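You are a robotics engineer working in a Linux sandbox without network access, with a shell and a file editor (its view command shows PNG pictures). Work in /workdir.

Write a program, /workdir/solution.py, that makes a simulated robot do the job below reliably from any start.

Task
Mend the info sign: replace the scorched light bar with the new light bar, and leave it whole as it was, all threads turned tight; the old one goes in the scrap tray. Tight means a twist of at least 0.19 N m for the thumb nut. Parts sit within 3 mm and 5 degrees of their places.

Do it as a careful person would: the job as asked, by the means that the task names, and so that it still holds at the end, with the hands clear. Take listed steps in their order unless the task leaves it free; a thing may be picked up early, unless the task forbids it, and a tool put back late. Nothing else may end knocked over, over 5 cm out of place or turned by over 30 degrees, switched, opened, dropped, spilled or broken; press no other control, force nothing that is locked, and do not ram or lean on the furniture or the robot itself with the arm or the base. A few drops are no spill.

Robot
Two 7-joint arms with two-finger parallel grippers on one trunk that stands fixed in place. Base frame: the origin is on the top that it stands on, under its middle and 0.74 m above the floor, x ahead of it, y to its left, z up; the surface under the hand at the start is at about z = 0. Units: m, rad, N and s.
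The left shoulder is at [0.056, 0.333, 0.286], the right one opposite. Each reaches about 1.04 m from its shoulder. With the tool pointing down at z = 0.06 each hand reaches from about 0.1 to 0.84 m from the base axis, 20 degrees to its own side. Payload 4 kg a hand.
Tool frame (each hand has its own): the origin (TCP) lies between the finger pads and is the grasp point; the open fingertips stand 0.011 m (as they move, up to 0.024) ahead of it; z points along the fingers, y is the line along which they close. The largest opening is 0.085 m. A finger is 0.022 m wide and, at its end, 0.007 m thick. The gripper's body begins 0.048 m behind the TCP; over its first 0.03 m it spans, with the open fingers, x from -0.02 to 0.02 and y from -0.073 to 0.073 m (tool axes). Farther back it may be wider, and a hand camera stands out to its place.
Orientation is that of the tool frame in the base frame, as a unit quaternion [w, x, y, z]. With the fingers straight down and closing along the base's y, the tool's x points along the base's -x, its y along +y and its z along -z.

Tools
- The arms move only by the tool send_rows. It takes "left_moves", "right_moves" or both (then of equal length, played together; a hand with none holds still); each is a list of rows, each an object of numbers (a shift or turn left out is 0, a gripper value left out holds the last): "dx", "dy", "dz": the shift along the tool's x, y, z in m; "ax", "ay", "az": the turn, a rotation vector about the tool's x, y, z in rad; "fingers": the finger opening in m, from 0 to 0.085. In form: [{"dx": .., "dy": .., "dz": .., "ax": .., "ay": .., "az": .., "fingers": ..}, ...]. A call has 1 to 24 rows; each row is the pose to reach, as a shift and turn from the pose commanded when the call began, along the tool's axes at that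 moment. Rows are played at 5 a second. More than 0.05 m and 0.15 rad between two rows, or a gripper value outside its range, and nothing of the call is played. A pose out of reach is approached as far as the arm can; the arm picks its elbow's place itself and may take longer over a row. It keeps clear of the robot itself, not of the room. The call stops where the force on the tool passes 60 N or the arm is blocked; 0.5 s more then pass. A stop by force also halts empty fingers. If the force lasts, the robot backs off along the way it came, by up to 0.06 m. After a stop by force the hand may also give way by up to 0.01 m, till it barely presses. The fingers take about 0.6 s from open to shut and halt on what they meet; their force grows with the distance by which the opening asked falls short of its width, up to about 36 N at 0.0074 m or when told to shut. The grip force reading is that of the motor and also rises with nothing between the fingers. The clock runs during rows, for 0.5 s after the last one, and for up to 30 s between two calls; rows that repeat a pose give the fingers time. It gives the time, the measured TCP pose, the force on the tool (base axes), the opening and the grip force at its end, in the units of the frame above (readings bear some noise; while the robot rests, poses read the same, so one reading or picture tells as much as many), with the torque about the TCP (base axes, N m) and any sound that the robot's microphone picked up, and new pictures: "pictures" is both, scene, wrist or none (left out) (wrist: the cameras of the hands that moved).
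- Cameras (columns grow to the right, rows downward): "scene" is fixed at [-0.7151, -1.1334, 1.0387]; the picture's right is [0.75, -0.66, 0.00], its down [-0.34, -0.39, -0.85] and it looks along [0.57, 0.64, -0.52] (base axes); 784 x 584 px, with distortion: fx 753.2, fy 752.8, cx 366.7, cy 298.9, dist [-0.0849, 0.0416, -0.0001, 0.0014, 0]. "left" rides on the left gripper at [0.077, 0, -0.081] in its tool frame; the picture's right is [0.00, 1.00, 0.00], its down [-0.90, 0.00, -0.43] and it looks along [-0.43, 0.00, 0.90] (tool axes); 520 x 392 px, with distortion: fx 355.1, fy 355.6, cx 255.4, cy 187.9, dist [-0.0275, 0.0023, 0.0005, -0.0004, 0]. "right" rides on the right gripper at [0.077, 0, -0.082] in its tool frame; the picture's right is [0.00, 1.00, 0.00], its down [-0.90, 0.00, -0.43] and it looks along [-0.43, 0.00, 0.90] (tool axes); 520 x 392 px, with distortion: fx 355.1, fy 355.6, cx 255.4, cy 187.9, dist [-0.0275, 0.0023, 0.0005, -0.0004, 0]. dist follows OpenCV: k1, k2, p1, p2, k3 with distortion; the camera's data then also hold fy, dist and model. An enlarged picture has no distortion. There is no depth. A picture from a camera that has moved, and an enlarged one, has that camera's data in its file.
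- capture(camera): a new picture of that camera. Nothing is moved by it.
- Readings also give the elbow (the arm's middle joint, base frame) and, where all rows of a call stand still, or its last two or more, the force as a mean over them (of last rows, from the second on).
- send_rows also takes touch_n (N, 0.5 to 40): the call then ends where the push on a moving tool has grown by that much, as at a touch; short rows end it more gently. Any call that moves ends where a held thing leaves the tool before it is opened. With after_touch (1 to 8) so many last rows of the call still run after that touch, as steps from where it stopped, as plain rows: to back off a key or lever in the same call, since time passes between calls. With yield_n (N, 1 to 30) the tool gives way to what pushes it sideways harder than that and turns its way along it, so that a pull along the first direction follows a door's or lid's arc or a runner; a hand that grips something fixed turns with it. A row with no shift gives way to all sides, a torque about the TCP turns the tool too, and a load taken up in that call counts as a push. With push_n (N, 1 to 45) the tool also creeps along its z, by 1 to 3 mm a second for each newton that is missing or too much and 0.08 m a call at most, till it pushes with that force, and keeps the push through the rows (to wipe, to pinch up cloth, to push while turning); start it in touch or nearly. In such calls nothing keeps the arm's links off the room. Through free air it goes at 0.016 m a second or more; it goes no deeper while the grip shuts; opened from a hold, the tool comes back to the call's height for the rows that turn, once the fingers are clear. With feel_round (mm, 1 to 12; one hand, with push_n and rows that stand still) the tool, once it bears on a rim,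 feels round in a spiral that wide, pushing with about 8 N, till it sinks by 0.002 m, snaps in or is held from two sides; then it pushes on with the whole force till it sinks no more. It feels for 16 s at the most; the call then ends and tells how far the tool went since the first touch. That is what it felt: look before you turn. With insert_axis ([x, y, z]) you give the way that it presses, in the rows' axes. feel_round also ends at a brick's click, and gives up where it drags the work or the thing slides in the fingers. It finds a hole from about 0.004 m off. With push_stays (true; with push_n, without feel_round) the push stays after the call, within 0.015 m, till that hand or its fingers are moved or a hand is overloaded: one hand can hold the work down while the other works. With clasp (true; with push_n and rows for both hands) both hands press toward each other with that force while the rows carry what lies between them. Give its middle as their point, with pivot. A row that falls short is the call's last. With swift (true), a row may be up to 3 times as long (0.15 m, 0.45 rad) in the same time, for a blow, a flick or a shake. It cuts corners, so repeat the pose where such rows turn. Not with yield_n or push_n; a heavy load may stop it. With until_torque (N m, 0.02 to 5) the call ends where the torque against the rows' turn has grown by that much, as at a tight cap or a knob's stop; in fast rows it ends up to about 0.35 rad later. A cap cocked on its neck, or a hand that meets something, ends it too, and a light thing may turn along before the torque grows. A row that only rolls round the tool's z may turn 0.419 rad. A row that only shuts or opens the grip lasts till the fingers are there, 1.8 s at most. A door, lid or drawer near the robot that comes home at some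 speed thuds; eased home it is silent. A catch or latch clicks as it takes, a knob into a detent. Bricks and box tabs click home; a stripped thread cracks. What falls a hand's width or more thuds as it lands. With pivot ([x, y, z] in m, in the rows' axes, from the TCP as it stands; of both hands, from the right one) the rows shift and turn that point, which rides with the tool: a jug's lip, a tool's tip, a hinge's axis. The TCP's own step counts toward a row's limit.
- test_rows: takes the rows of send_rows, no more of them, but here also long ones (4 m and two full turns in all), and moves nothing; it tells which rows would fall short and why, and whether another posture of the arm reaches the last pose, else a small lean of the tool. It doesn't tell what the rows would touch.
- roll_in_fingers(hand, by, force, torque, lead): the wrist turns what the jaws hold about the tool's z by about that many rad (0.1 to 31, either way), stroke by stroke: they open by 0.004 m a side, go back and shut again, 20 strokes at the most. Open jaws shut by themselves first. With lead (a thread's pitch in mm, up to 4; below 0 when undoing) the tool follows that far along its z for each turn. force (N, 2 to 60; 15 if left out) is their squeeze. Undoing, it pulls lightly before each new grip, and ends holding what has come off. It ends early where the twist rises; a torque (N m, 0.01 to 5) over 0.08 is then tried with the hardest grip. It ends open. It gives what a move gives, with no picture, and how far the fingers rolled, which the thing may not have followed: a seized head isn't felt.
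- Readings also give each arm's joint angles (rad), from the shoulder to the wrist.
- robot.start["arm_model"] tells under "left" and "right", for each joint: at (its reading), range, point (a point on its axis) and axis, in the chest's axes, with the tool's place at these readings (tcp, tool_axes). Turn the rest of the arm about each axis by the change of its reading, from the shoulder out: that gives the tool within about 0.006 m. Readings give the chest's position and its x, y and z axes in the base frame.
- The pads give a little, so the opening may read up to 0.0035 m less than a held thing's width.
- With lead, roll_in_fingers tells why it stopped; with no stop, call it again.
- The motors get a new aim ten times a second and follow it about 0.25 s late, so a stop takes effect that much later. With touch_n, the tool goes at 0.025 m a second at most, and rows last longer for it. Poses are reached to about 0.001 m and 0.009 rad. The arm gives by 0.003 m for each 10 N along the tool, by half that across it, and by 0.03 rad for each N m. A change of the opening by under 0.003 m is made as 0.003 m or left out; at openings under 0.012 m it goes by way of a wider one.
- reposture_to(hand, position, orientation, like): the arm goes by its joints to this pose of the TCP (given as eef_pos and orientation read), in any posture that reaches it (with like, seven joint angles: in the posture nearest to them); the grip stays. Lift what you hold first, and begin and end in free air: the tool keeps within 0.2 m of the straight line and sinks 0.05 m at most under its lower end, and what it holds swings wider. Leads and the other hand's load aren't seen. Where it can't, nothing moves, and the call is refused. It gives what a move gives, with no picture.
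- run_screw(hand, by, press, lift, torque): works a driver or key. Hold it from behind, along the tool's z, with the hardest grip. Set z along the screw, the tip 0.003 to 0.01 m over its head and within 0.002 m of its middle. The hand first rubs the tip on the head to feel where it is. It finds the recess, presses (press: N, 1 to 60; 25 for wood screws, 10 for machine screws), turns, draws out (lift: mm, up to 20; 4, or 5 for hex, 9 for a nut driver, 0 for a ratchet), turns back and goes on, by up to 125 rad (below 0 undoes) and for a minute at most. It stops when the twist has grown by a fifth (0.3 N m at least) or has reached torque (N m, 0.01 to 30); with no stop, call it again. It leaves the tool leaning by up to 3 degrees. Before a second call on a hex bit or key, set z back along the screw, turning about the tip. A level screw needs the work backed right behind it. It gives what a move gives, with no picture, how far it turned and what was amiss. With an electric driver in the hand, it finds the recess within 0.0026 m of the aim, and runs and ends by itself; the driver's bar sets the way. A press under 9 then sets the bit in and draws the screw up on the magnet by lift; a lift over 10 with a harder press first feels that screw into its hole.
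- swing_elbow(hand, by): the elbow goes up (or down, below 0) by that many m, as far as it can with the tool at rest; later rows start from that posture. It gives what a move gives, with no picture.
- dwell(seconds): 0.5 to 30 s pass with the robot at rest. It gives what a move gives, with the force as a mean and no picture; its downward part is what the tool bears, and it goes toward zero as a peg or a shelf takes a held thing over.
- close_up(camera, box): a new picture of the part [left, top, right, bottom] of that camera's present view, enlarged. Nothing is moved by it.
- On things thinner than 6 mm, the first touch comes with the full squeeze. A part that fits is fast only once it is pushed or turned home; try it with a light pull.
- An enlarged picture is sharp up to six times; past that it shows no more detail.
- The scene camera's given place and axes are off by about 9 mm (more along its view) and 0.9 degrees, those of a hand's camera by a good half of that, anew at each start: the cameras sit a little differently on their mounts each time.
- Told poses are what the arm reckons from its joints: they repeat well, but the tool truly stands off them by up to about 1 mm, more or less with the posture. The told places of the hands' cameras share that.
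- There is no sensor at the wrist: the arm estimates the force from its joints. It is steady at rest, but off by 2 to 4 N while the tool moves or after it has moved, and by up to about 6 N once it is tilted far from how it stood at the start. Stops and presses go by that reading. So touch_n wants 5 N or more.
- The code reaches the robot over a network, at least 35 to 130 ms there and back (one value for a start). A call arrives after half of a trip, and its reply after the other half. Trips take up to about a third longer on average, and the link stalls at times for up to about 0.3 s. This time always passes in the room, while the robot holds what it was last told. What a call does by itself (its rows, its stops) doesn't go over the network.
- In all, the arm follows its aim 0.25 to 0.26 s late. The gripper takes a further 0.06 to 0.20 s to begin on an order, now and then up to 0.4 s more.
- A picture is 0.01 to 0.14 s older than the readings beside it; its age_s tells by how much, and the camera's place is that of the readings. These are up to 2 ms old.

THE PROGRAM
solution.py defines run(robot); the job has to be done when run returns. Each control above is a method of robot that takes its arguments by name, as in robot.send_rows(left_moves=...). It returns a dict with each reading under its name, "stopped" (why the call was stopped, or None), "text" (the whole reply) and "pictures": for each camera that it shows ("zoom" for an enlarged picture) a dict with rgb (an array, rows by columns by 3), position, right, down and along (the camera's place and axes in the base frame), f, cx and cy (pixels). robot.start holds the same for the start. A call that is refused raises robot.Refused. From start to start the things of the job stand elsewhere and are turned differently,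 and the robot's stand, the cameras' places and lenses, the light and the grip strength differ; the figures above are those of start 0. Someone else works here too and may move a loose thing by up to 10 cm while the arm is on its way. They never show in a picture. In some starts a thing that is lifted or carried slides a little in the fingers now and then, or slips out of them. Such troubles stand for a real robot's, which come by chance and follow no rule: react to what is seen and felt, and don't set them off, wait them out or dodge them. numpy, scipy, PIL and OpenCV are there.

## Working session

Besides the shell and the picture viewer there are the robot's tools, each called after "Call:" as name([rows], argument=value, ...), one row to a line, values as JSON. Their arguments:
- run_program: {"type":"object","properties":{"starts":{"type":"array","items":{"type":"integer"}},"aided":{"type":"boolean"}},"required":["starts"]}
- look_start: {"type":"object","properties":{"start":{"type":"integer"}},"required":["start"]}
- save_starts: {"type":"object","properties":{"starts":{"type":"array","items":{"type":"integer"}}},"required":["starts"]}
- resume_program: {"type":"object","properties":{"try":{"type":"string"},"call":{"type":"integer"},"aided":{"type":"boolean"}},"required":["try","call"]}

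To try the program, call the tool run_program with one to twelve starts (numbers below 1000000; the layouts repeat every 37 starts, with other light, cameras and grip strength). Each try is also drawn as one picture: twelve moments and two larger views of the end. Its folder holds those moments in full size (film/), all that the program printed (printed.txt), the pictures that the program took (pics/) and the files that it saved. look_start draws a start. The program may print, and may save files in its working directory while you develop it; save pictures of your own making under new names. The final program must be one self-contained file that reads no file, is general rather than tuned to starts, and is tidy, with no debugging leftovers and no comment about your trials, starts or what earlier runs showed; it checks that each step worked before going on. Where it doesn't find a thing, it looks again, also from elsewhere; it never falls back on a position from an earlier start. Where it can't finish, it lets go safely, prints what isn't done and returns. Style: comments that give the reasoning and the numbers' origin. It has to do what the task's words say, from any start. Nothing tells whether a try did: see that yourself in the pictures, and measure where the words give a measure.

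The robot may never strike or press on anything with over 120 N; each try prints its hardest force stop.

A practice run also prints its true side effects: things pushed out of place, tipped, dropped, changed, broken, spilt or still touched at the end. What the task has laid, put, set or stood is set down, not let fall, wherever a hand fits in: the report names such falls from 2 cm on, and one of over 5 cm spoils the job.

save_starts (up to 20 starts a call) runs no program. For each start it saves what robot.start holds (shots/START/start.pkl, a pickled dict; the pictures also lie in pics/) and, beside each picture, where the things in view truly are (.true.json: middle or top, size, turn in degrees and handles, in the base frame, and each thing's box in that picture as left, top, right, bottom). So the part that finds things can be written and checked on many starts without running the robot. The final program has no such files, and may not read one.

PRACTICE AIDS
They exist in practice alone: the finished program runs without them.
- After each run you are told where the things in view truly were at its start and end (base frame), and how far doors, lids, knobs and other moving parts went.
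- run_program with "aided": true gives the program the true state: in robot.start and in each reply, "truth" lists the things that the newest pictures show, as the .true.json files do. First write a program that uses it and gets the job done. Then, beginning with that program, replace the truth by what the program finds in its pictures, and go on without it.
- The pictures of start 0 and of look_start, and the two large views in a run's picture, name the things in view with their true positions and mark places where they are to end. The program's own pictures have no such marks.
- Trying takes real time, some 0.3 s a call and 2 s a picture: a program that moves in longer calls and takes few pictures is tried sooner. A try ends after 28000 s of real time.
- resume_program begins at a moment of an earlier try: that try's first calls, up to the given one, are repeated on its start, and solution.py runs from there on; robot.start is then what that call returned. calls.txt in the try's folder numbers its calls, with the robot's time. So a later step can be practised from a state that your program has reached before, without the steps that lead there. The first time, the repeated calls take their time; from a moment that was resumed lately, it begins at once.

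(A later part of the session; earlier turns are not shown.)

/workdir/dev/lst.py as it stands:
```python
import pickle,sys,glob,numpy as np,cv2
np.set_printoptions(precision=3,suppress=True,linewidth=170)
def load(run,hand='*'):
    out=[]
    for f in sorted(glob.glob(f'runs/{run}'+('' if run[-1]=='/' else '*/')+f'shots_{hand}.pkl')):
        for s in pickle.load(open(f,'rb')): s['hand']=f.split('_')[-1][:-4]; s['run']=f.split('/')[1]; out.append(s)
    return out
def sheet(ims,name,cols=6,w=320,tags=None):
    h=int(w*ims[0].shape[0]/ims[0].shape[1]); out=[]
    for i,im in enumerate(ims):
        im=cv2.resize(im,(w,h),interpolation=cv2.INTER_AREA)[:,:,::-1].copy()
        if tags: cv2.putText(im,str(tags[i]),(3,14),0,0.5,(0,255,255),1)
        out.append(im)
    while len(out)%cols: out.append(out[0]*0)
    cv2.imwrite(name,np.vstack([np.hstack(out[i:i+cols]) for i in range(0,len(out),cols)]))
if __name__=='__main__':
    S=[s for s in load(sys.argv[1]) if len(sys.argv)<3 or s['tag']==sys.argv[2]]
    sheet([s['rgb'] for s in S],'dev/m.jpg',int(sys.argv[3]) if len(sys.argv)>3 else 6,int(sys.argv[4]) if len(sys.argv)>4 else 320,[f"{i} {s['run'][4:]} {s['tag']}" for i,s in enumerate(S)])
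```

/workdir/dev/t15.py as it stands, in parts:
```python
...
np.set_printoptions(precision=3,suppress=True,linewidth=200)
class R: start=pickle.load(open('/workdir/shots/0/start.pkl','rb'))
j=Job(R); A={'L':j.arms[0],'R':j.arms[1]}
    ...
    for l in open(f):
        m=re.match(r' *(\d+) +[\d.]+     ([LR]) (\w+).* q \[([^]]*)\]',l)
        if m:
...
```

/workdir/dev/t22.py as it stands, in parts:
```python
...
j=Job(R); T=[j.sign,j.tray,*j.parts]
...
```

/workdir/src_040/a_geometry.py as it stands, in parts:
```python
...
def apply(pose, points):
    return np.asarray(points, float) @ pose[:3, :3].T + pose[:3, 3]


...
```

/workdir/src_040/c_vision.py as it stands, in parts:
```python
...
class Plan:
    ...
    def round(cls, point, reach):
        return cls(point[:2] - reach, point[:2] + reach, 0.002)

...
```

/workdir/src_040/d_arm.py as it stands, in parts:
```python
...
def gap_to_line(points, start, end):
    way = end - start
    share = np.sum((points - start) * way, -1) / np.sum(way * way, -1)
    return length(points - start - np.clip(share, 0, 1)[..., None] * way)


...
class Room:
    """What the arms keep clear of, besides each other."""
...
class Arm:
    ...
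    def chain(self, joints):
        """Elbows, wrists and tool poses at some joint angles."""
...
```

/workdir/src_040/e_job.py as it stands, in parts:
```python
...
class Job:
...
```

```bash
cd /workdir; cat dev/lg.sh dev/ctx.sh; for s in 25 4 13; do echo "== $s"; grep -n 'REFUSED' runs/040_start$s/log.txt | cut -c1-520 | head -3; done; for s in 11 1; do echo "== $s"; grep -B3 'fell short' runs/040_start$s/log.txt | cut -c1-420; done
```

```text
#!/bin/bash
# lg.sh RUN FROMSTEP TOSTEP [all]
awk -v a=$2 -v b=$3 '/#### step/{k=$5} k>=a&&k<=b' runs/$1/log.txt | if [ -z "$4" ]; then grep -v -E '^ *[0-9]+ +[0-9.]+     [LR] ' ; else sed -e 's/ q \[[^]]*\]//' ; fi | cut -c1-${W:-210}
#!/bin/bash
# ctx.sh RUN FROMCALL TOCALL
awk -v a=$2 -v b=$3 '$1>=a&&$1<=b' runs/$1/log.txt | grep -v "== let_go\|let_go =\|== lower\|== lift\|== put_down" | sed -e 's/ q \[[^]]*\]//' -e "s/'a[xy]': [-0-9.e]*,\? \?//g" -e 's/  */ /g' | cut -c1-${W:-200}
== 25
292: 227  496.9 REFUSED reposture_to it found no way there; nothing moved {'hand': 'left', 'position': [0.17822821421909993, -0.3495313131841336, 0.12897532141630652], 'orientation': [0.061084086069708686, 0.8091722486526863, 0.5779081542108901, -0.08678232386808846], 'like': [1.3482211750836621, 0.930613222474235, 0.0, 0.9835907575020622, -0.12956861980172038, 1.0500796101349246, -2.534069405079763]}
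300: 228  496.9 REFUSED reposture_to it found no way there; nothing moved {'hand': 'left', 'position': [0.1695369450135961, -0.3748611945535592, 0.12961343437014367], 'orientation': [-0.143015929206426, -0.5722393885466891, 0.8011475168274648, -0.10124812329184606], 'like': [1.3358180326146096, 0.90997483485076, 0.0, 1.0668109963583174, -0.24391923671145588, 0.8793738286924514, 0.6942831958430703]}
308: 229  496.9 REFUSED reposture_to it found no way there; nothing moved {'hand': 'left', 'position': [0.17822821421909993, -0.3495313131841336, 0.12897532141630652], 'orientation': [0.061084086069708686, 0.8091722486526863, 0.5779081542108901, -0.08678232386808846], 'like': [1.3482211750836621, 0.930613222474235, 0.0, 0.9835907575020622, -0.12956861980172038, 1.0500796101349246, -2.534069405079763]}
== 4
302: 236  532.7 REFUSED reposture_to it found no way there; nothing moved {'hand': 'left', 'position': [0.17851964495142952, -0.36761384533949537, 0.12961362578963925], 'orientation': [0.0647253240717835, 0.7721619606302479, 0.6271478434560744, -0.07913356701077716], 'like': [1.3673228071268215, 0.9740076220415005, 0.0, 0.8865812877319278, -0.09064648166824382, 1.094146234853485, -2.697529037088759]}
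== 13
344: 275  648.1 REFUSED reposture_to it found no way there; nothing moved {'hand': 'left', 'position': [0.13557220866351558, -0.21238320004132324, 0.12801433420828273], 'orientation': [0.000888455120547528, 0.7831951561022299, -0.6217749671097508, 0.0006696127021497304], 'like': [1.432148958760286, 0.7236106059319771, 0.0, 1.3953568507164926, -0.00042570401844863623, 1.0204299508051358, -0.08991176549114638]}
== 11
 366  747.9 == let_go right 
 367  749.2     R send 1x{'fingers': 0.025}  -> (414.3 -53.4 67.3 | -0.01 -0.41 -108.96) F [-0.6 -0.2  0.9] Tz -0.1 w 0.0252 q [ 0.64  0.65 -0.03  1.81  0.04  0.68  0.54]  
 368  750.1     R send 1x{'dx': -0.0003, 'dz': -0.035}  -> (409.5 -51.4 98.0 | -0.42 -0.40 -109.38) F [-1.1  0.2 -0.4] Tz -0.2 w 0.0252 q [ 0.64  0.59 -0.04  1.79  0.03  0.77  0.54]  
 368  750.1 TROUBLE the right arm fell short of its aim
--
 424  829.7     L send 10x{'az': 4.0} {'push_n': 6} -> (519.0 14.4 84.3 | -0.75 0.30 27.66) F [-3.4 -9.2  3. ] Tz 0.04 w 0.024 q [ 0.15  0.99 -0.89  1.38  0.79  1.13  1.51]  
 425  831.3     L send 1x{'fingers': 0.037}  -> (518.9 14.4 84.2 | -0.64 0.28 27.66) F [-0.2 -1.7 -2.8] Tz 0.07 w 0.0372 q [ 0.16  0.99 -0.89  1.38  0.79  1.13  1.51]  
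 426  832.1     L send 1x{'dx': -0.0015, 'dy': -0.0014, 'dz': 0.0003, 'ax': -0.0124, 'ay': -0.0055, 'az': -0.0171}  -> (524.1 20.4 79.7 | 0.11 -0.50 28.71) F [-0.9 -0.7  0.8] Tz 0.13 w 0.0372 q [ 0.16  1.   -0.87  1.38  0.8   1.13  1.5 ]  
 426  832.1 TROUBLE the left arm fell short of its aim
--
 507 1014.7     R send 10x{'az': 4.0} {'push_n': 6} -> (517.1 16.2 84.5 | -0.51 1.20 103.81) F [ 3.5 -6.2  5.1] Tz 0.01 w 0.0244 q [ 1.09  0.96  0.86  1.35 -0.73  1.16 -1.49]  
 508 1016.1     R send 1x{'fingers': 0.037}  -> (517.1 16.1 84.4 | -0.51 1.20 103.65) F [-2.   0.3  0. ] Tz 0.02 w 0.0372 q [ 1.08  0.96  0.86  1.35 -0.73  1.16 -1.49]  
 509 1016.9     R send 1x{'dx': 0.0008, 'dy': -0.0029, 'dz': 0.0011, 'ax': -0.0081, 'ay': -0.0217, 'az': -0.0192}  -> (514.6 22.2 79.4 | -0.04 -0.89 105.21) F [-0.7 -0.2  0. ] Tz 0.04 w 0.0372 q [ 1.06  0.96  0.83  1.35 -0.75  1.15 -1.45]  
 509 1016.9 TROUBLE the right arm fell short of its aim
== 1
 350  791.9 == let_go right 
 351  793.7     R send 1x{'fingers': 0.025}  -> (286.3 161.2 66.0 | 0.28 3.80 -84.00) F [-0.8 -0.2  0.5] Tz -0.01 w 0.0252 q [ 1.08  0.77 -0.06  1.55  0.01  0.76  0.54]  
 352  794.5     R send 1x{'dx': 0.0023, 'dy': 0.0002, 'dz': -0.0349}  -> (282.1 158.2 95.4 | -0.32 3.26 -84.08) F [-1.1  0.7 -0.3] Tz -0.03 w 0.0252 q [ 1.08  0.72 -0.07  1.53  0.01  0.84  0.53]  
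 352  794.5 TROUBLE the right arm fell short of its aim
```

```bash
cd /workdir; grep -v ' send \| repo \| swin ' runs/040_start9/log.txt | cut -c1-330
```

```text
   0    0.0 #### step 1 cpu 0
   0    0.0 == get_bearings
  23   53.7 candidates (341.1 182.2 -1.5 | 0.02 -0.10 -25.65) s0.97 n555 (101.5 598.9 0.1 | -0.02 -0.04 179.68) s0.19 n574 (700.3 591.4 -0.0 | -0.00 -0.00 1.35) s0.24 n571 (683.6 33.1 0.0 | -0.00 0.03 -92.53) s0.36 n572
  23   53.7 candidates (679.0 133.2 0.1 | 0.12 -0.01 87.94) s0.49 n121 (193.4 116.2 0.0 | -0.01 0.01 -121.07) s0.91 n33 (398.3 312.2 -0.0 | -0.00 0.00 -8.01) s1.00 n7 (850.4 -61.6 -0.0 | -0.00 0.01 86.46) s0.52 n61
  23   53.7 TROUBLE the leaflet wasn't found
  23   53.7 == get_bearings
  44  106.5 candidates (332.4 192.0 -0.4 | -0.08 0.03 -25.49) s0.96 n578 (101.8 598.9 -0.0 | -0.03 -0.02 179.74) s0.18 n574 (700.1 589.9 -0.1 | 0.00 0.02 0.28) s0.21 n571 (684.3 34.7 -0.1 | -0.01 -0.02 -92.59) s0.36 n572
  44  106.5 candidates (679.7 133.4 0.1 | 0.11 -0.04 87.86) s0.49 n120 (197.9 114.0 0.0 | -0.00 0.00 -121.08) s0.85 n33 (381.2 326.6 -0.0 | -0.00 -0.00 20.92) s0.86 n7 (850.1 -61.1 -0.0 | -0.00 0.01 86.41) s0.47 n59
  44  106.5 TROUBLE the leaflet wasn't found
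  44  106.5 == get_bearings
  63  158.8 candidates (341.2 182.2 -1.5 | -0.00 -0.11 -25.63) s0.97 n555 (102.2 598.8 0.1 | 0.02 0.03 -0.27) s0.19 n571 (700.5 589.9 -0.0 | 0.01 0.01 0.29) s0.22 n571 (564.0 -721.3 0.0 | 0.00 -0.00 179.87) s0.33 n414
  63  158.8 candidates (679.2 133.3 0.1 | 0.12 0.02 87.93) s0.50 n121 (168.1 128.3 0.0 | -0.00 0.01 -121.25) s0.90 n31 (382.2 322.0 -0.0 | -0.00 -0.00 16.18) s0.83 n6 (850.7 -66.9 0.0 | 0.00 -0.00 86.62) s0.44 n59
  63  158.8 TROUBLE the leaflet wasn't found
  63  158.8 == get_bearings
  83  212.3 candidates (332.4 192.1 -0.6 | -0.08 0.04 -25.49) s0.96 n578 (102.1 599.0 0.1 | -0.02 -0.03 179.69) s0.18 n574 (700.8 589.9 -0.0 | 0.00 0.00 0.36) s0.21 n571 (721.2 269.7 0.0 | 0.03 0.00 -1.89) s0.29 n467
  83  212.3 candidates (678.6 132.8 0.2 | 0.19 -0.01 87.97) s0.47 n120 (191.9 117.2 -0.0 | 0.00 0.00 -121.21) s0.88 n32 (381.8 325.1 -0.0 | -0.00 -0.00 19.94) s0.86 n7 (849.7 -66.6 0.0 | -0.00 0.00 86.48) s0.50 n58
  83  212.3 TROUBLE the leaflet wasn't found
  83  212.3 == withdraw
  84  220.3 END cpu 18
```

```bash
cd /workdir; grep -v ' send \| repo \| swin ' runs/040_start5/log.txt | grep -B12 -A22 "TROUBLE" | cut -c1-300
```

```text
 242  551.4    choose = 0.4073 left (-25.0 0.0 29.8 | 0.00 -11.91 0.00) (305.1 221.7 5.1 | 0.07 -0.17 145.74)
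 247  563.7 measure sign (305.7 220.1 -0.3 | -0.10 0.06 -34.32) d [ 1.38 -1.08 -0.34 -0.1   0.06 -0.06] s0.89 n360 fits 1 TRUE [305. 221.] z0 y-34.0 t0
 249  564.8 measure sign (305.5 220.2 -0.2 | -0.12 -0.04 -34.33) d [-0.21  0.09 -0.2  -0.12 -0.04 -0.01] s0.82 n726 fits 1 TRUE [305. 221.] z0 y-34.0 t0
 249  564.8 == close_in left new bar 
 252  568.9 measure new bar (113.2 -143.6 0.1 | 0.00 0.01 147.83) d [-0.22 -0.3   0.09  0.    0.01  0.04] s1.00 n126 fits 3 TRUE [ 113. -143.] z0 y148.0 t0
 254  570.0 measure new bar (113.2 -143.6 0.3 | -0.00 0.06 147.79) d [-0.01 -0.05  0.34  0.    0.06 -0.04] s0.99 n255 fits 3 TRUE [ 113. -143.] z0 y148.0 t0
 257  574.5 == lift left new bar
 258  574.5 check_hold new bar (113.1 -143.0 -0.3 | -0.00 -0.21 147.83) d [ 0.4  -0.37 -0.64  0.   -0.26  0.04] s0.96 n96 fits 3 TRUE [ 113. -143.] z0 y148.0 t0
 259  575.9 == lower left  sign
 262  579.9 check_hold new bar (306.1 220.5 84.0 | 0.19 1.86 145.47) d [-0.14 -0.14 -1.26 -0.    1.95 -0.23] s0.90 n103 fits 3 TRUE [306. 221.] z81 y146.0 t2
 262  579.9 measure sign (303.8 221.6 -0.1 | -0.01 0.07 -34.35) d [-2.14  0.13 -0.12 -0.01  0.07 -0.02] s0.88 n208 fits 1 TRUE [305. 221.] z0 y-34.0 t0
 264  583.1 check_hold new bar (303.5 221.7 24.1 | -0.19 0.37 145.40) d [-0.06  0.24 -0.   -0.   -0.03  0.03] s0.91 n103 fits 3 TRUE [303. 222.] z24 y146.0 t1
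 264  583.1 TROUBLE the sign isn't where it was
 264  583.1 measure sign (303.9 221.1 -0.5 | 0.09 -0.10 -33.93) d [ 0.31 -0.3  -0.51  0.09 -0.1   0.42] s0.53 n194 fits 1 TRUE [305. 221.] z0 y-34.0 t0
 264  583.1 == find sign
 273  612.1 candidates (305.5 221.3 1.3 | -0.06 -0.11 145.77) s0.81 n646 (169.6 313.6 0.2 | -0.00 0.01 146.13) s0.26 n623 (440.5 130.0 0.2 | 0.01 0.01 -34.11) s0.36 n457 (373.4 467.0 -0.0 | -0.01 -0.04 149.83) s0.25 n441
 273  612.1 measure sign (304.9 221.6 0.5 | -0.25 -0.10 145.73) d [ 0.66  0.07  0.49 -0.25 -0.1  -0.04] s0.87 n1115 fits 1 TRUE [305. 221.] z0 y-34.0 t0
 273  612.1 == park_load left
 273  612.1 == put_down left 
 273  612.1 == lower left  
 275  620.0 check_hold new bar (180.5 628.6 82.7 | -0.12 1.90 -120.07) d [ 1.04  0.78 -1.63 -0.    1.67 -0.09] s0.95 n116 fits 3 TRUE [180. 629.] z80 y-120.0 t2
 277  623.6 check_hold new bar (179.5 629.4 12.4 | 0.12 -0.29 -120.08) d [-0.09 -0.31 -0.12  0.   -0.04  0.04] s0.94 n111 fits 3 TRUE [179. 631.] z13 y-120.0 t0
 278  626.2    lower = -0.0007
 278  626.2 == let_go left 
 284  630.3    let_go =  
 284  630.3 measure new bar (179.5 629.7 -0.4 | 0.00 -0.08 -120.05) d [-0.43 -0.23 -0.4  -0.   -0.08 -0.13] s1.00 n253 fits 3 TRUE [179. 631.] z0 y-120.0 t0
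 284  630.3 == fit_in new bar
 284  630.3 == choose new bar 
 284  630.3    choose = 0.4836 left (-25.0 0.0 29.8 | 0.00 -11.91 0.00) (304.9 221.6 5.5 | -0.25 -0.10 145.73)
 289  642.8 measure sign (305.7 220.4 -0.0 | 0.11 -0.06 145.66) d [-1.34  0.51 -0.02  0.11 -0.06 -0.07] s0.90 n368 fits 1 TRUE [305. 221.] z0 y-34.0 t0
 291  644.0 measure sign (305.7 220.4 -0.1 | 0.13 -0.01 145.64) d [ 0.05 -0.01 -0.08  0.13 -0.01 -0.02] s0.87 n712 fits 1 TRUE [305. 221.] z0 y-34.0 t0
 291  644.0 == close_in left new bar 
 295  650.6 measure new bar (179.8 630.2 -0.2 | 0.00 0.02 -120.05) d [-0.61 -0.01 -0.17 -0.    0.02  0.  ] s1.00 n125 fits 3 TRUE [179. 631.] z0 y-120.0 t0
 297  651.7 measure new bar (179.8 630.2 0.2 | -0.00 0.06 -120.05) d [-0.04  0.02  0.2  -0.    0.06  0.  ] s1.00 n254 fits 3 TRUE [179. 631.] z0 y-120.0 t0
 300  656.0 == lift left new bar
```

```bash
cd /workdir; W=260 dev/ctx.sh 040_start11 358 369; echo; W=330 dev/ctx.sh 040_start11 416 428; echo;  W=260 dev/ctx.sh 040_start1 340 353
```

```text
 358 723.3 check_hold frame (473.9 -122.9 85.2 | -0.29 -0.16 70.68) d [-0.16 -0.48 -0.14 -0.05 -0.22 0.13] s0.99 n73 fits 1 TRUE [ 474. -124.] z71 y70.0 t3
 358 723.3 measure sign (474.2 -124.2 -1.6 | 0.01 -0.02 71.07) d [-1.52 -1.13 -1.59 0.01 -0.02 0.38] s0.87 n47 fits 1 TRUE [ 474. -124.] z0 y71.0 t0
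 359 724.8 R send 1x{'dx': -0.002, 'dy': 0.0005, 'dz': 0.0205, 'az': -0.0067} {'touch_n': 8} -> (414.7 -55.6 90.9 | -0.30 0.77 -109.22) F [-0.4 -0.4 -1.9] Tz 0.01 w 0.0127 
 360 724.8 check_hold frame (474.4 -123.6 63.8 | 0.05 -1.47 71.05) d [ 0.3 -0.23 -0.34 -0.11 -1.55 -0.11] s0.99 n72 fits 1 TRUE [ 474. -125.] z50 y71.0 t3
 360 724.8 measure sign (473.7 -122.5 -0.0 | -0.01 0.03 71.04) d [ 1.41 1.05 -0.01 -0.01 0.03 -0.03] s0.96 n84 fits 1 TRUE [ 474. -124.] z0 y71.0 t0
 361 725.8 R send 1x{'dx': 0.0015, 'dy': -0.001, 'dz': 0.0031, 'az': 0.0002} -> (414.8 -53.7 88.3 | -0.08 -0.51 -109.22) F [-0.4 0. -0.6] Tz -0.03 w 0.0127 
 362 726.6 R send 1x{'dx': -0.0003, 'dy': -0.0005, 'dz': 0.0024, 'az': 0.0001} -> (413.3 -54.1 85.3 | -0.25 -0.95 -109.22) F [-0.7 0.2 -1.6] Tz 0.05 w 0.0127 
 363 727.4 R send 1x{'dx': 0.0006, 'dy': 0.0008, 'dz': 0.0014, 'az': 0.0002} -> (414.8 -53.8 84.6 | -0.25 -0.95 -109.22) F [-1.1 -0.2 -1.2] Tz -0.03 w 0.0127 
 364 728.1 R send 1x{'dx': -0.0001, 'dy': -0.0006, 'dz': 0.0027, 'az': 0.0002} -> (414.1 -54.0 81.4 | -0.43 -0.40 -109.22) F [-1.4 0. -1.6] Tz 0.05 w 0.0127 
 365 730.7 R send 12x{'dx': 0.0002, 'dy': 0.0002, 'dz': 0.023} {'touch_n': 6} -> (414.3 -53.7 67.7 | -0.29 -1.20 -109.28) F [-1. 0.3 1.7] Tz -0.04 w 0.0127 STOP stopped in row 10 (right hand): the force on the tool changed by as much as was asked; the commande
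 365 730.7 lower = 0.0021
 366 747.9 R send 3x{} {'push_n': 8, 'feel_round': 2} -> (414.3 -53.4 67.3 | -0.01 -0.41 -108.80) F [ 5.4 -3.1 7.3] Tz -0.53 w 0.0132 TEXT ['the right tool went since the first touch: [-0.0001, 0.0003, -0.0004]']
 367 749.2 R send 1x{'fingers': 0.025} -> (414.3 -53.4 67.3 | -0.01 -0.41 -108.96) F [-0.6 -0.2 0.9] Tz -0.1 w 0.0252 
 368 750.1 R send 1x{'dx': -0.0003, 'dz': -0.035} -> (409.5 -51.4 98.0 | -0.42 -0.40 -109.38) F [-1.1 0.2 -0.4] Tz -0.2 w 0.0252 
 368 750.1 TROUBLE the right arm fell short of its aim
 369 751.1 R send 1x{'fingers': 0.0332} -> (409.6 -51.4 97.9 | -0.42 -0.40 -109.38) F [-1. 0.3 -0.4] Tz -0.21 w 0.0331 

 416 801.2 L send 1x{'dx': 0.0001, 'dy': -0.0009, 'dz': 0.0221, 'az': 0.0005} {'touch_n': 8} -> (520.9 13.9 101.2 | 0.48 0.05 -102.34) F [-1.2 -1. -1.4] Tz -0.04 w 0.0244 
 417 801.2 check_hold thumb nut (520.4 14.7 67.3 | -0.03 -0.24 -12.32) d [-0.81 0.63 -0.11 0. 0. 0. ] s0.97 n31 fits 1 TRUE [521. 13.] z67 y121.0 t0
 417 801.2 measure sign (473.1 -123.0 -0.2 | 0.03 -0.07 70.77) d [ 0.03 0.25 -0.19 0.03 -0.07 -0.06] s0.93 n81 fits 1 TRUE [ 473. -124.] z0 y71.0 t0
 418 802.1 L send 1x{'dx': -0.0007, 'dy': 0.0008, 'dz': 0.0053, 'az': -0.0041} -> (521.2 13.2 94.7 | 0.14 0.18 -101.93) F [ 1.9 0.2 -1.9] Tz 0.03 w 0.0244 
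 419 802.9 L send 1x{'dx': -0.0001, 'dy': 0.0004, 'dz': 0.0008, 'az': 0.0031} -> (522.0 12.8 94.9 | 0.14 0.18 -102.34) F [-0.9 0.9 -1.3] Tz -0.01 w 0.0244 
 420 803.6 L send 1x{'dx': 0.0001, 'dy': -0.0005, 'dz': 0.003, 'az': -0.0041} -> (521.2 13.5 91.3 | 0.22 0.27 -101.77) F [ 1.6 -1.6 -0.2] Tz 0.05 w 0.0244 
 421 804.4 L send 1x{'dx': -0.0004, 'dy': 0.0004, 'dz': 0.0014, 'az': 0.0059} -> (521.2 12.7 90.4 | 0.14 0.18 -102.34) F [ 2.9 -1.3 -1.3] Tz 0.07 w 0.0244 
 422 805.8 L send 10x{'dx': -0.0001, 'dz': 0.0195} {'touch_n': 6} -> (521.5 12.7 86.6 | 0.14 0.18 -102.34) F [-1.5 0.4 -1.5] Tz 0.14 w 0.0244 STOP stopped in row 4 (left hand): the force on the tool changed by as much as was asked; the commanded pose now li 
 422 805.8 lower = 0.0077
 423 823.2 L send 3x{} {'push_n': 5, 'feel_round': 3} -> (519.3 15.2 84.7 | 0.45 -0.36 -102.98) F [-1.8 -7.4 4.4] Tz -0.02 w 0.0244 TEXT ['the left tool went since the first touch: [-0.002, 0.0021, 0.0]']
 424 829.7 L send 10x{'az': 4.0} {'push_n': 6} -> (519.0 14.4 84.3 | -0.75 0.30 27.66) F [-3.4 -9.2 3. ] Tz 0.04 w 0.024 
 425 831.3 L send 1x{'fingers': 0.037} -> (518.9 14.4 84.2 | -0.64 0.28 27.66) F [-0.2 -1.7 -2.8] Tz 0.07 w 0.0372 
 426 832.1 L send 1x{'dx': -0.0015, 'dy': -0.0014, 'dz': 0.0003, 'az': -0.0171} -> (524.1 20.4 79.7 | 0.11 -0.50 28.71) F [-0.9 -0.7 0.8] Tz 0.13 w 0.0372 
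 426 832.1 TROUBLE the left arm fell short of its aim
 427 833.0 L send 1x{'fingers': 0.0452} -> (524.3 20.6 79.6 | 0.11 -0.50 28.71) F [-0.5 -0.9 1. ] Tz 0.15 w 0.0451 
 428 833.8 L send 1x{'dx': -0.0002, 'dy': 0.0001, 'dz': -0.0271} -> (524.2 20.8 107.3 | -0.00 -0.47 28.71) F [-1.1 -2.1 -0.3] Tz -0.01 w 0.0451 

 340 765.9 R repo -> (412.4 24.9 140.0 | -0.36 0.07 -120.67) F [ 1.3 1.2 -1.3] Tz 0.0 w 0.0128 
 341 767.5 R repo -> (287.1 163.3 111.0 | -0.15 0.33 -84.41) F [-0.1 0.2 -1.7] Tz 0.07 w 0.0128 
 342 767.5 check_hold frame (369.9 125.0 84.4 | 0.05 -0.34 -84.49) d [ 0.94 0.16 -0.28 0.02 -0.27 0.15] s1.00 n52 fits 1 TRUE [370. 125.] z84 y-85.0 t0
 342 767.5 measure sign (368.9 125.1 0.4 | 0.01 0.00 -84.38) d [ 0. -0.39 0.38 0.01 0. 0.39] s0.90 n82 fits 1 TRUE [369. 125.] z0 y-85.0 t0
 343 769.0 R send 1x{'dx': -0.0002, 'dy': -0.0011, 'dz': 0.0177, 'az': -0.0019} {'touch_n': 8} -> (285.7 162.4 93.5 | 0.04 0.81 -84.49) F [-0.1 0.8 0. ] Tz 0.18 w 0.0128 
 344 769.0 check_hold frame (368.5 124.7 66.8 | 0.20 0.10 -84.53) d [-0.51 0. 0.04 -0.03 -0.03 0.03] s1.00 n52 fits 1 TRUE [368. 125.] z66 y-85.0 t0
 344 769.0 measure sign (368.8 125.4 0.3 | -0.01 -0.01 -84.35) d [-0.34 -0.03 0.32 -0.01 -0.01 0.03] s0.98 n49 fits 1 TRUE [369. 125.] z0 y-85.0 t0
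 345 770.0 R send 1x{'dx': 0.0004, 'dy': 0.0003, 'dz': 0.0043, 'az': -0.0032} -> (285.9 163.1 89.3 | 0.04 0.81 -84.49) F [-0.8 0.8 -0.1] Tz 0.23 w 0.0128 
 346 770.8 R send 1x{'dx': -0.0002, 'dy': 0.0001, 'dz': 0.0021, 'az': -0.0032} -> (285.8 163.0 87.6 | -0.46 0.51 -84.00) F [-0.5 1.2 -1.7] Tz 0.18 w 0.0128 
 347 771.5 R send 1x{'dx': -0.0001, 'dy': 0.0002, 'dz': 0.0024, 'az': 0.0052} -> (285.4 163.1 84.9 | 0.03 0.65 -84.49) F [-1.1 0.1 0.1] Tz 0.06 w 0.0128 
 348 772.4 R send 1x{'dx': -0.0002, 'dy': 0.0006, 'dz': 0.0017, 'az': -0.0032} -> (286.7 163.0 82.7 | -0.36 0.91 -84.00) F [ 0.8 0.6 -1.5] Tz 0.09 w 0.0128 
 349 774.7 R send 12x{'dx': -0.0004, 'dy': 0.0001, 'dz': 0.0231} {'touch_n': 6} -> (287.2 162.6 71.8 | -0.23 0.26 -84.16) F [0.1 0.7 0.6] Tz 0.0 w 0.0132 STOP stopped in row 8 (right hand): the force on the tool changed by as much as was asked; the commanded p
 349 774.7 lower = 0.0049
 350 791.9 R send 3x{} {'push_n': 8, 'feel_round': 2} -> (286.3 161.2 66.0 | 0.36 3.71 -83.91) F [4.6 2.4 6.9] Tz -0.31 w 0.0132 TEXT ['the right tool went since the first touch: [-0.0004, -0.0018, -0.0041]']
 351 793.7 R send 1x{'fingers': 0.025} -> (286.3 161.2 66.0 | 0.28 3.80 -84.00) F [-0.8 -0.2 0.5] Tz -0.01 w 0.0252 
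 352 794.5 R send 1x{'dx': 0.0023, 'dy': 0.0002, 'dz': -0.0349} -> (282.1 158.2 95.4 | -0.32 3.26 -84.08) F [-1.1 0.7 -0.3] Tz -0.03 w 0.0252 
 352 794.5 TROUBLE the right arm fell short of its aim
 353 795.5 R send 1x{'fingers': 0.0332} -> (282.1 158.8 96.0 | -0.32 3.26 -84.08) F [0.8 0.6 1.8] Tz 0.04 w 0.0332 
```

```bash
cd /workdir; for x in "25 224 227" "4 232 238" "13 270 279"; do set -- $x; awk -v a=$2 -v b=$3 '$1>=a&&$1<=b' runs/040_start$1/log.txt | sed 's/F \[[^]]*\] Tz[^q]*//' | cut -c1-200; echo; done
```

```text
 224  496.0     L send 2x{'dx': 0.0136, 'dy': 0.0003, 'dz': 0.0632, 'ax': -0.006, 'ay': 0.004, 'az': -0.0013}  -> (341.7 -149.1 69.5 | 0.28 -11.77 123.11) q [ 1.02  0.96 -0.03  1.12  0.01  1.27 -0.05]
 225  496.0 measure sign (311.1 -103.1 0.4 | -0.02 -0.08 -56.97) d [ 0.02  0.1   0.39 -0.02 -0.08 -0.04] s0.81 n862 fits 1 TRUE [ 312. -103.] z0 y-57.0 t0
 225  496.0 == close_in left new bar 
 226  496.9     L send 1x{'dx': -0.0058, 'dy': 0.0001, 'dz': -0.0274}  -> (341.4 -148.7 97.5 | 0.33 -11.61 123.11) q [ 1.02  0.93 -0.03  1.1   0.01  1.32 -0.05]  
 227  496.9 REFUSED reposture_to it found no way there; nothing moved {'hand': 'left', 'position': [0.17822821421909993, -0.3495313131841336, 0.12897532141630652], 'orientation': [0.061084086069708686
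 227  496.9 TROUBLE the left arm couldn't go its way
 227  496.9 == fit_in new bar
 227  496.9 == choose new bar 
 227  496.9    choose = 2.3048 left (55.0 -0.0 29.8 | 0.00 -11.91 180.00) (311.1 -103.1 5.4 | -0.02 -0.08 -56.97)
 227  496.9 == choose new bar  
 227  496.9    choose = 2.5124 left (28.2 0.0 30.3 | 0.00 19.60 0.00) (100.0 -190.0 0.0 | 0.00 -0.00 30.00)
 227  496.9 == close_in left new bar 

 232  530.7 measure sign (273.1 -50.2 0.1 | -0.02 -0.05 -111.44) d [ 0.3   0.52  0.14 -0.02 -0.05 -0.32] s0.85 n523 fits 1 TRUE [272. -49.] z0 y-111.0 t0
 233  531.8     L send 2x{'dx': 0.0132, 'dy': -0.0001, 'dz': 0.0635, 'ax': 0.0009, 'ay': -0.0048, 'az': 0.0039}  -> (292.6 1.6 70.0 | -0.31 -12.19 -111.47) q [ 0.75  0.55 -0.07  2.08 -0.38  0.45 -1.67
 234  531.8 measure sign (273.1 -50.2 0.0 | 0.01 -0.13 -111.42) d [ 0.01 -0.01  0.    0.01 -0.13  0.02] s0.83 n910 fits 1 TRUE [272. -49.] z0 y-111.0 t0
 234  531.8 == close_in left new bar 
 235  532.7     L send 1x{'dx': -0.0059, 'dy': -0.0002, 'dz': -0.027}  -> (292.2 2.1 97.5 | -0.07 -12.23 -111.40) q [ 0.77  0.48 -0.04  2.06 -0.36  0.54 -1.7 ]  
 236  532.7 REFUSED reposture_to it found no way there; nothing moved {'hand': 'left', 'position': [0.17851964495142952, -0.36761384533949537, 0.12961362578963925], 'orientation': [0.0647253240717835,
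 236  532.7 TROUBLE the left arm couldn't go its way
 236  532.7 == fit_in new bar
 236  532.7 == choose new bar 
 236  532.7    choose = 1.8854 right (-59.8 0.0 30.4 | 0.00 -23.30 0.00) (273.1 -50.2 5.0 | 0.01 -0.13 -111.42)
 236  532.7 == choose new bar  
 236  532.7    choose = 1.8097 right (-59.8 0.0 30.4 | 0.00 -23.30 0.00) (180.0 -650.0 0.0 | 0.00 -0.00 30.00)
 237  537.4     L repo   -> (468.7 344.4 265.2 | -0.06 -9.75 -69.32) q [-0.19  0.26 -0.03  1.71 -0.18  1.15 -1.7 ]  
 238  540.5     L repo   -> (199.7 619.6 450.2 | 0.00 -0.00 -18.30) q [-1.    0.02  0.13  1.38 -0.    1.74 -1.69]  

 270  646.0     L repo   -> (284.3 153.4 134.0 | -0.05 -0.10 -125.74) q [ 0.67  0.23  0.01  2.27 -0.01  0.64 -1.6 ]  
 271  646.0 measure sign (295.5 170.1 -0.0 | -0.08 -0.09 -125.93) d [-0.49 -0.27 -0.   -0.08 -0.09 -0.06] s0.90 n270 fits 1 TRUE [296. 169.] z0 y-126.0 t0
 272  647.1     L send 2x{'dx': -0.0003, 'dy': -0.0003, 'dz': 0.0657, 'ax': 0.0009, 'ay': 0.0014, 'az': 0.0023}  -> (283.4 153.4 67.1 | -0.05 -0.10 -125.90) q [ 0.67  0.42  0.01  2.35 -0.02  0.37 -1.5
 273  647.1 measure sign (295.7 170.2 0.1 | -0.01 -0.18 -125.87) d [-0.21  0.08  0.13 -0.01 -0.18  0.07] s0.86 n439 fits 1 TRUE [296. 169.] z0 y-126.0 t0
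 273  647.1 == close_in left new bar 
 274  648.1     L send 1x{'dx': -0.0001, 'dz': -0.029}  -> (282.7 153.2 97.1 | 0.10 -0.05 -125.74) q [ 0.68  0.33  0.02  2.32 -0.02  0.49 -1.59]  
 275  648.1 REFUSED reposture_to it found no way there; nothing moved {'hand': 'left', 'position': [0.13557220866351558, -0.21238320004132324, 0.12801433420828273], 'orientation': [0.00088845512054752
 275  648.1 TROUBLE the left arm couldn't go its way
 275  648.1 == fit_in new bar
 275  648.1 == choose new bar 
 275  648.1    choose = 2.2621 left (-10.2 0.0 30.4 | 0.00 -23.30 180.00) (295.7 170.2 5.1 | -0.01 -0.18 -125.87)
 275  648.1 == choose new bar  
 275  648.1    choose = 2.0342 right (59.8 -0.0 30.4 | 0.00 -23.30 180.00) (480.0 -370.0 0.0 | 0.00 -0.00 60.00)
 275  648.1 == close_in right new bar 
 276  652.6     L repo   -> (408.6 409.1 252.7 | 0.26 -0.52 -75.62) q [-0.22  0.17  0.02  1.85 -0.01  1.11 -1.58]  
 277  655.7     L repo   -> (199.5 620.2 450.3 | 0.05 -0.22 -24.71) q [-0.88  0.02  0.26  1.38 -0.01  1.74 -1.57]  
 278  658.5     R repo   -> (359.0 -433.0 322.7 | 3.58 -7.74 166.29) q [-0.28  0.12 -0.01  1.69  0.07  1.47  0.02]  
 279  661.3     R repo   -> (295.9 -216.9 209.9 | 3.87 -16.21 -136.20) q [0.58 0.22 0.   2.   0.13 1.19 0.12]  
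```

```bash
cd /workdir; cat > dev/t26.py <<'E'
from lib import *
import re,pickle,ast
np.set_printoptions(precision=2,suppress=True,linewidth=220)
class R: pass
r=R(); r.start=pickle.load(open('shots/0/start.pkl','rb')); j=Job(r)
rows=[]
for f in sorted(glob.glob('runs/0[2-9]*/log.txt')):
    Q={}
    for l in open(f):
        m=re.match(r' *(\d+) +[\d.]+     ([LR]) (\w+).* q \[([^]]*)\]',l); ok=True
        if m: h=m[2]; q=np.array(m[4].split(),float); prev=Q.get(h); Q[h]=q; kind=m[3]
        elif 'REFUSED reposture' in l:
            k=ast.literal_eval(l[l.index('{'):]); h=k['hand'][0].upper(); q=np.array(k['like']); ok=False; kind='REF'; prev=Q.get(h)
        else: continue
        o=Q.get('R' if h=='L' else 'L')
        if o is None or q[0]<1.1: continue
        a=j.arms[h=='R']; e,w,t=(x[0] for x in a.chain(q)); oe,ow,ot=(x[0] for x in a.other.chain(o))
        hand=np.linspace(w,t[:3,3],12); fore=np.linspace(e,w,12); up=np.linspace(a.shoulder,e,12); cam=apply(t,[(0.08,0,-0.095)])
        d=lambda P,A,B: gap_to_line(P,A,B).min()*1000
        rows.append((ok,f[5:16],l.split()[0],h,kind,q,[d(hand,a.other.shoulder,oe),d(fore,a.other.shoulder,oe),d(hand,a.other.shoulder*(1,1,0),a.other.shoulder),d(cam,a.other.shoulder*(1,1,0),a.other.shoulder),d(np.r_[fore,up],*Room.POSTS[3][:2]),d(hand,*Room.POSTS[3][:2])],o[:2],prev))
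print('hand-upper fore-upper hand-col cam-col arm-mast hand-mast')
for x in rows:
    if not x[0]: print(x[1:5],x[5],np.round(x[6]),x[7],x[8])
print()
for k in (0,4):
  for x in sorted([x for x in rows if x[0] and x[4]=='repo'],key=lambda x:x[6][k])[:12]: print(x[1:5],x[5],np.round(x[6]),x[7],x[8])
  print()
E
python dev/t26.py
```

```text
hand-upper fore-upper hand-col cam-col arm-mast hand-mast
('026_start11', '70', 'L', 'REF') [1.98 0.64 0.   1.3  0.   1.2  0.56] [270. 272. 270. 306.  15. 186.] [-1.06  0.02] [ 1.38  0.15 -0.02  1.52  0.01  1.47 -1.09]
('026_start20', '123', 'R', 'REF') [2.08 0.54 0.   1.48 0.   1.12 0.11] [332. 337. 332. 333.  28. 150.] [-1.03  0.03] [ 1.42  0.23 -0.03  1.43  0.01  1.49 -0.85]
('027_start25', '236', 'L', 'REF') [ 1.41  1.17  0.    0.44 -0.09  1.36  0.51] [118. 112. 120. 163. 178. 432.] [-1.01  0.02] [ 1.03  0.62 -0.02  1.76  0.04  0.59 -0.08]
('027_start25', '242', 'L', 'REF') [ 1.41  1.17  0.    0.44 -0.09  1.36  0.51] [118. 112. 120. 163. 178. 432.] [-1.01  0.02] [ 1.03  0.62 -0.02  1.76  0.04  0.59 -0.09]
('027_start25', '248', 'L', 'REF') [ 1.41  1.17  0.    0.44 -0.09  1.36  0.51] [118. 112. 120. 163. 178. 432.] [-1.01  0.02] [ 1.03  0.62 -0.03  1.75  0.05  0.59 -0.09]
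('035_start0/', '124', 'R', 'REF') [ 1.39  1.24  0.    2.    1.22  1.69 -1.58] [354. 287. 306. 444. 131. 131.] [-1.05  0.02] [ 1.16  0.46  0.03  1.79  0.34  1.31 -2.58]
('040_start13', '275', 'L', 'REF') [ 1.43  0.72  0.    1.4  -0.    1.02 -0.09] [140. 146. 140. 102. 201. 255.] [-1.04  0.03] [ 0.68  0.33  0.02  2.32 -0.02  0.49 -1.59]
('040_start25', '227', 'L', 'REF') [ 1.35  0.93  0.    0.98 -0.13  1.05 -2.53] [130. 149. 120. 167. 211. 387.] [-1.04  0.03] [ 1.02  0.93 -0.03  1.1   0.01  1.32 -0.05]
('040_start25', '228', 'L', 'REF') [ 1.34  0.91  0.    1.07 -0.24  0.88  0.69] [128. 158. 118. 128. 216. 379.] [-1.04  0.03] [ 1.02  0.93 -0.03  1.1   0.01  1.32 -0.05]
('040_start25', '229', 'L', 'REF') [ 1.35  0.93  0.    0.98 -0.13  1.05 -2.53] [130. 149. 120. 167. 211. 387.] [-1.04  0.03] [ 1.02  0.93 -0.03  1.1   0.01  1.32 -0.05]
('040_start25', '230', 'L', 'REF') [ 1.34  0.91  0.    1.07 -0.24  0.88  0.69] [128. 158. 118. 128. 216. 379.] [-1.04  0.03] [ 1.02  0.93 -0.03  1.1   0.01  1.32 -0.05]
('040_start4/', '236', 'L', 'REF') [ 1.37  0.97  0.    0.89 -0.09  1.09 -2.7 ] [126. 136. 124. 150. 203. 395.] [-0.9   0.02] [ 0.77  0.48 -0.04  2.06 -0.36  0.54 -1.7 ]

('040_start5/', '415', 'R', 'repo') [ 1.37  0.96 -0.03  0.92  0.03  1.26 -0.17] [125. 127. 125. 157. 203. 355.] [-0.92  0.02] [ 0.71  0.66 -0.03  1.55  0.02  0.93  0.03]
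('040_start5/', '115', 'R', 'repo') [ 1.37  0.92  0.    0.82  0.    1.4  -2.56] [132. 136. 132. 188. 206. 363.] [-1.    0.02] [ 0.19  0.47  0.06  1.09  0.01  1.57 -1.73]
('038_start0/', '236', 'L', 'repo') [ 1.6   0.76 -0.01  1.51  0.43  0.98  1.12] [134. 135. 136. 130. 140. 222.] [-1.04  0.03] [0.76 0.51 0.07 1.47 0.27 1.23 1.43]
('040_start2/', '66', 'L', 'repo') [ 1.59  0.58 -0.02  1.41  0.02  1.15  2.13] [143. 153. 143. 204. 148. 199.] [-0.88  0.03] [ 1.62  0.52  0.04  1.45 -0.02  1.18  2.16]
('036_start0/', '252', 'L', 'repo') [1.62 0.73 0.01 1.58 0.45 0.88 1.3 ] [146. 152. 146. 151. 133. 204.] [-1.03  0.02] [0.76 0.49 0.06 1.51 0.31 1.16 1.53]
('037_start0/', '200', 'L', 'repo') [ 1.55  0.73 -0.04  1.58  0.5   0.88  1.29] [149. 151. 150. 148. 152. 214.] [-0.97  0.02] [0.73 0.5  0.05 1.52 0.31 1.15 1.55]
('040_start17', '237', 'L', 'repo') [ 1.35  1.11 -0.02  0.59  0.13  1.3  -0.65] [149. 146. 169. 252. 198. 434.] [-0.97  0.02] [ 1.1   0.55  0.    1.91  0.16  0.53 -0.59]
('037_start0/', '253', 'L', 'repo') [ 1.56  0.73 -0.04  1.59  0.5   0.87  1.31] [150. 154. 150. 152. 148. 209.] [-0.98  0.03] [0.72 0.5  0.05 1.52 0.31 1.15 1.56]
('027_start0/', '429', 'R', 'repo') [ 1.32  0.89 -0.04  1.08  0.03  1.18  0.62] [154. 158. 154. 110. 221. 336.] [-0.99  0.03] [ 1.33  0.54 -0.    1.48 -0.    1.12 -1.6 ]
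('040_start2/', '250', 'L', 'repo') [ 1.33  0.72 -0.01  1.42 -0.24  1.01 -1.44] [156. 188. 133. 212. 232. 250.] [-0.95  0.02] [ 0.7   0.46 -0.01  2.11 -0.33  0.44 -2.12]
('040_start13', '268', 'L', 'repo') [ 1.35  0.77  0.02  1.06 -0.02  1.32 -1.03] [157. 164. 156. 218. 224. 326.] [-1.04  0.03] [0.21 0.39 0.1  1.22 0.   1.53 0.48]
('025_start0/', '105', 'R', 'repo') [ 1.35  0.82  0.03  1.02 -0.02  1.3  -2.54] [157. 161. 157. 221. 219. 341.] [-1.02  0.03] [-0.96  0.02  0.17  1.38 -0.01  1.74 -0.2 ]

('027_start20', '65', 'L', 'repo') [ 1.76  0.54 -0.01  1.48  0.    1.12 -0.82] [196. 201. 196. 117.  89. 160.] [-0.95  0.02] [ 1.57  0.49 -0.07  1.57  0.04  1.08  0.89]
('038_start0/', '126', 'L', 'repo') [ 1.69  0.48 -0.01  1.59  0.01  1.07  0.84] [202. 208. 201. 193. 111. 139.] [-0.96  0.02] [ 0.84  0.33  0.09  1.52 -0.    1.29  1.24]
('039_start0/', '148', 'L', 'repo') [ 1.66  0.71 -0.04  1.62  0.45  0.96  0.99] [168. 175. 168. 170. 113. 178.] [-0.98  0.03] [0.81 0.48 0.07 1.54 0.28 1.22 1.35]
('036_start0/', '149', 'L', 'repo') [ 1.64  0.69 -0.04  1.67  0.43  0.96  0.93] [182. 182. 183. 180. 117. 169.] [-0.98  0.02] [0.83 0.46 0.09 1.57 0.28 1.22 1.3 ]
('038_start0/', '289', 'L', 'repo') [1.63 0.69 0.01 1.67 0.47 0.82 1.27] [168. 177. 168. 172. 128. 181.] [-1.04  0.03] [0.74 0.47 0.03 1.57 0.33 1.13 1.51]
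('036_start0/', '200', 'L', 'repo') [ 1.62  0.7  -0.    1.65  0.48  0.84  1.26] [163. 171. 163. 167. 131. 187.] [-1.04  0.03] [0.77 0.47 0.06 1.56 0.32 1.14 1.51]
('036_start0/', '252', 'L', 'repo') [1.62 0.73 0.01 1.58 0.45 0.88 1.3 ] [146. 152. 146. 151. 133. 204.] [-1.03  0.02] [0.76 0.49 0.06 1.51 0.31 1.16 1.53]
('038_start0/', '133', 'L', 'repo') [ 1.6   0.49  0.02  1.82 -0.01  0.83  0.04] [229. 235. 229. 149. 136. 118.] [-0.96  0.02] [ 1.34  0.78 -0.02  1.47 -0.22  1.17 -0.59]
('027_start0/', '148', 'R', 'repo') [ 1.59  0.64 -0.04  1.6   0.03  0.9   0.91] [164. 170. 164. 148. 138. 173.] [-1.06  0.03] [ 0.91  0.54 -0.03  1.48  0.02  1.12  0.92]
('027_start0/', '418', 'R', 'repo') [ 1.61  0.62  0.01  1.57 -0.    0.94 -1.61] [159. 167. 157. 171. 139. 182.] [-0.99  0.03] [ 0.73  0.43  0.04  1.5  -0.    1.22 -0.6 ]
('038_start0/', '236', 'L', 'repo') [ 1.6   0.76 -0.01  1.51  0.43  0.98  1.12] [134. 135. 136. 130. 140. 222.] [-1.04  0.03] [0.76 0.51 0.07 1.47 0.27 1.23 1.43]
('037_start0/', '148', 'L', 'repo') [1.57 0.59 0.02 1.88 0.56 0.66 1.37] [226. 233. 225. 230. 141. 156.] [-1.03  0.02] [0.33 0.3  0.11 1.63 0.3  1.2  1.68]
```

```bash
cd /workdir; for s in 11 17 4 8; do echo "== $s"; grep -v ' send \| repo \| swin \|== let_go\|let_go =' runs/040_start$s/log.txt | grep -B6 -A2 "TROUBLE.*\(seat\|bear\)" | cut -c1-220 | head -32; done
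```

```text
== 11
 246  573.7 measure sign (472.7 -123.2 0.0 | 0.00 0.10 70.66) d [ 0.12 -0.05  0.03  0.    0.1  -0.03] s0.88 n193 fits 1 TRUE [ 474. -124.] z0 y71.0 t0
 248  576.9 check_hold new bar (473.6 -122.6 24.5 | -0.26 -0.13 70.64) d [-0.01 -0.11  0.1   0.   -0.03  0.02] s0.89 n112 fits 3 TRUE [ 474. -124.] z24 y71.0 t0
 248  576.9 measure sign (473.2 -123.4 0.0 | 0.13 -0.06 70.73) d [ 0.01 -0.55  0.02  0.13 -0.06  0.07] s0.77 n176 fits 1 TRUE [ 474. -124.] z0 y71.0 t0
 253  582.4    lower = -0.0002
 259  586.5 measure sign (473.4 -121.4 0.4 | 0.11 0.31 70.70) d [ 1.92  0.42  0.39  0.11  0.31 -0.04] s0.77 n579 fits 1 TRUE [ 474. -124.] z0 y71.0 t0
 259  586.5 measure new bar (473.1 -123.5 5.4 | 0.19 -0.11 70.69) d [0.41 0.54 0.6  0.03 0.04 0.04] s0.99 n241 fits 3 TRUE [ 474. -125.] z5 y71.0 t0
 259  586.5 TROUBLE the new bar doesn't sit in its seat
 259  586.5 == fit_in new bar
 259  586.5 == choose new bar 
== 17
 325  728.2 == lower left  sign
 328  732.4 check_hold frame (278.5 -64.7 84.4 | -0.32 -0.12 -36.31) d [ 0.71 -0.93 -0.41  0.06 -0.43  0.05] s0.99 n70 fits 1 TRUE [280. -64.] z84 y-37.0 t0
 330  733.8 check_hold frame (279.3 -65.1 68.0 | 0.11 -0.51 -36.64) d [-0.15  0.21 -0.21 -0.03 -0.06  0.03] s0.99 n68 fits 1 TRUE [280. -65.] z68 y-37.0 t0
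 335  740.0    lower = -0.0013
 341  744.6 measure sign (279.6 -64.6 0.3 | -0.01 -0.00 -36.09) d [ 0.4   0.3   0.27 -0.01 -0.    0.58] s0.95 n88 fits 1 TRUE [281. -64.] z0 y-37.0 t0
 341  744.6 measure frame (278.7 -64.7 40.3 | 0.01 0.17 -36.56) d [-0.05 -0.22  0.5   0.04  0.61  0.08] s0.98 n424 fits 1 TRUE [280. -65.] z40 y-37.0 t0
 341  744.6 TROUBLE the frame doesn't sit in its seat
 341  744.6 == fit_in frame
 341  744.6 == choose frame 
== 4
 316  687.2 measure sign (272.8 -49.8 -0.1 | -0.14 -0.08 -111.19) d [ 0.11  0.16 -0.14 -0.14 -0.08 -0.02] s0.94 n293 fits 1 TRUE [272. -49.] z0 y-111.0 t0
 318  692.7 check_hold new bar (273.5 -48.3 25.9 | 0.08 -0.30 -110.56) d [-2.51 -0.21  0.92  0.   -0.1   0.51] s0.83 n114 fits 3 TRUE [278. -35.] z28 y-111.0 t1
 318  692.7 measure sign (273.3 -49.3 0.4 | -0.20 -0.14 -111.18) d [-0.67  0.3   0.36 -0.2  -0.14  0.01] s0.87 n118 fits 1 TRUE [272. -49.] z0 y-111.0 t0
 323  698.1    lower = 0.0031
 330  711.2 measure sign (273.1 -47.9 0.1 | -0.12 -0.23 -111.22) d [-1.23 -0.7   0.08 -0.12 -0.23 -0.04] s0.78 n736 fits 1 TRUE [272. -49.] z0 y-111.0 t0
 330  711.2 measure new bar (272.3 -49.7 4.8 | -0.59 -0.14 -111.40) d [ 8.38 -0.31  0.84  0.02 -1.22  0.05] s0.94 n255 fits 3 TRUE [272. -49.] z5 y-112.0 t0
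 330  711.2 TROUBLE the new bar doesn't sit in its seat
 330  711.2 == withdraw
 332  718.3 END cpu 41
== 8
 435  969.4    twist_borne = 0.56
 435  969.4 == twist_borne left thumb nut 
 438  973.6    twist_borne = 0.44
 438  973.6 == twist_borne left thumb nut 
 441  977.4    twist_borne = 0.53
 447  981.6 measure sign (255.9 -131.5 -0.1 | 0.16 -0.14 -88.48) d [-0.65 -0.49 -0.06  0.16 -0.14  0.01] s0.95 n376 fits 1 TRUE [ 257. -132.] z0 y-88.0 t0
 447  981.6 TROUBLE the nut doesn't bear on the frame
 447  981.6 == find thumb nut
 454 1000.5 == identify thumb nut   
--
 567 1295.0    twist_borne = 0.45
 567 1295.0 == twist_borne left thumb nut 
 570 1299.1    twist_borne = 0.5
 570 1299.1 == twist_borne left thumb nut 
 573 1303.0    twist_borne = 0.31
 579 1307.4 measure sign (255.3 -130.3 0.2 | 0.17 -0.26 -87.91) d [-0.8  -0.01  0.15  0.17 -0.25  0.14] s0.93 n458 fits 1 TRUE [ 256. -131.] z0 y-87.0 t0
 579 1307.4 TROUBLE the nut doesn't bear on the frame
 579 1307.4 == find thumb nut
 593 1343.2 == identify thumb nut   
--
 701 1625.7    twist_borne = 0.44
 701 1625.7 == twist_borne left thumb nut 
 704 1629.6    twist_borne = 0.27
 704 1629.6 == twist_borne left thumb nut 
 707 1633.9    twist_borne = 0.5
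 713 1638.5 measure sign (254.8 -129.3 0.1 | 0.19 -0.15 -87.67) d [-1.04  0.18  0.06  0.19 -0.15  0.07] s0.91 n458 fits 1 TRUE [ 255. -130.] z0 y-87.0 t0
 713 1638.5 TROUBLE the nut doesn't bear on the frame
 713 1638.5 == find thumb nut
 727 1674.4 == identify thumb nut   
--
 849 2002.3    twist_borne = 0.32
 849 2002.3 == twist_borne left thumb nut 
```

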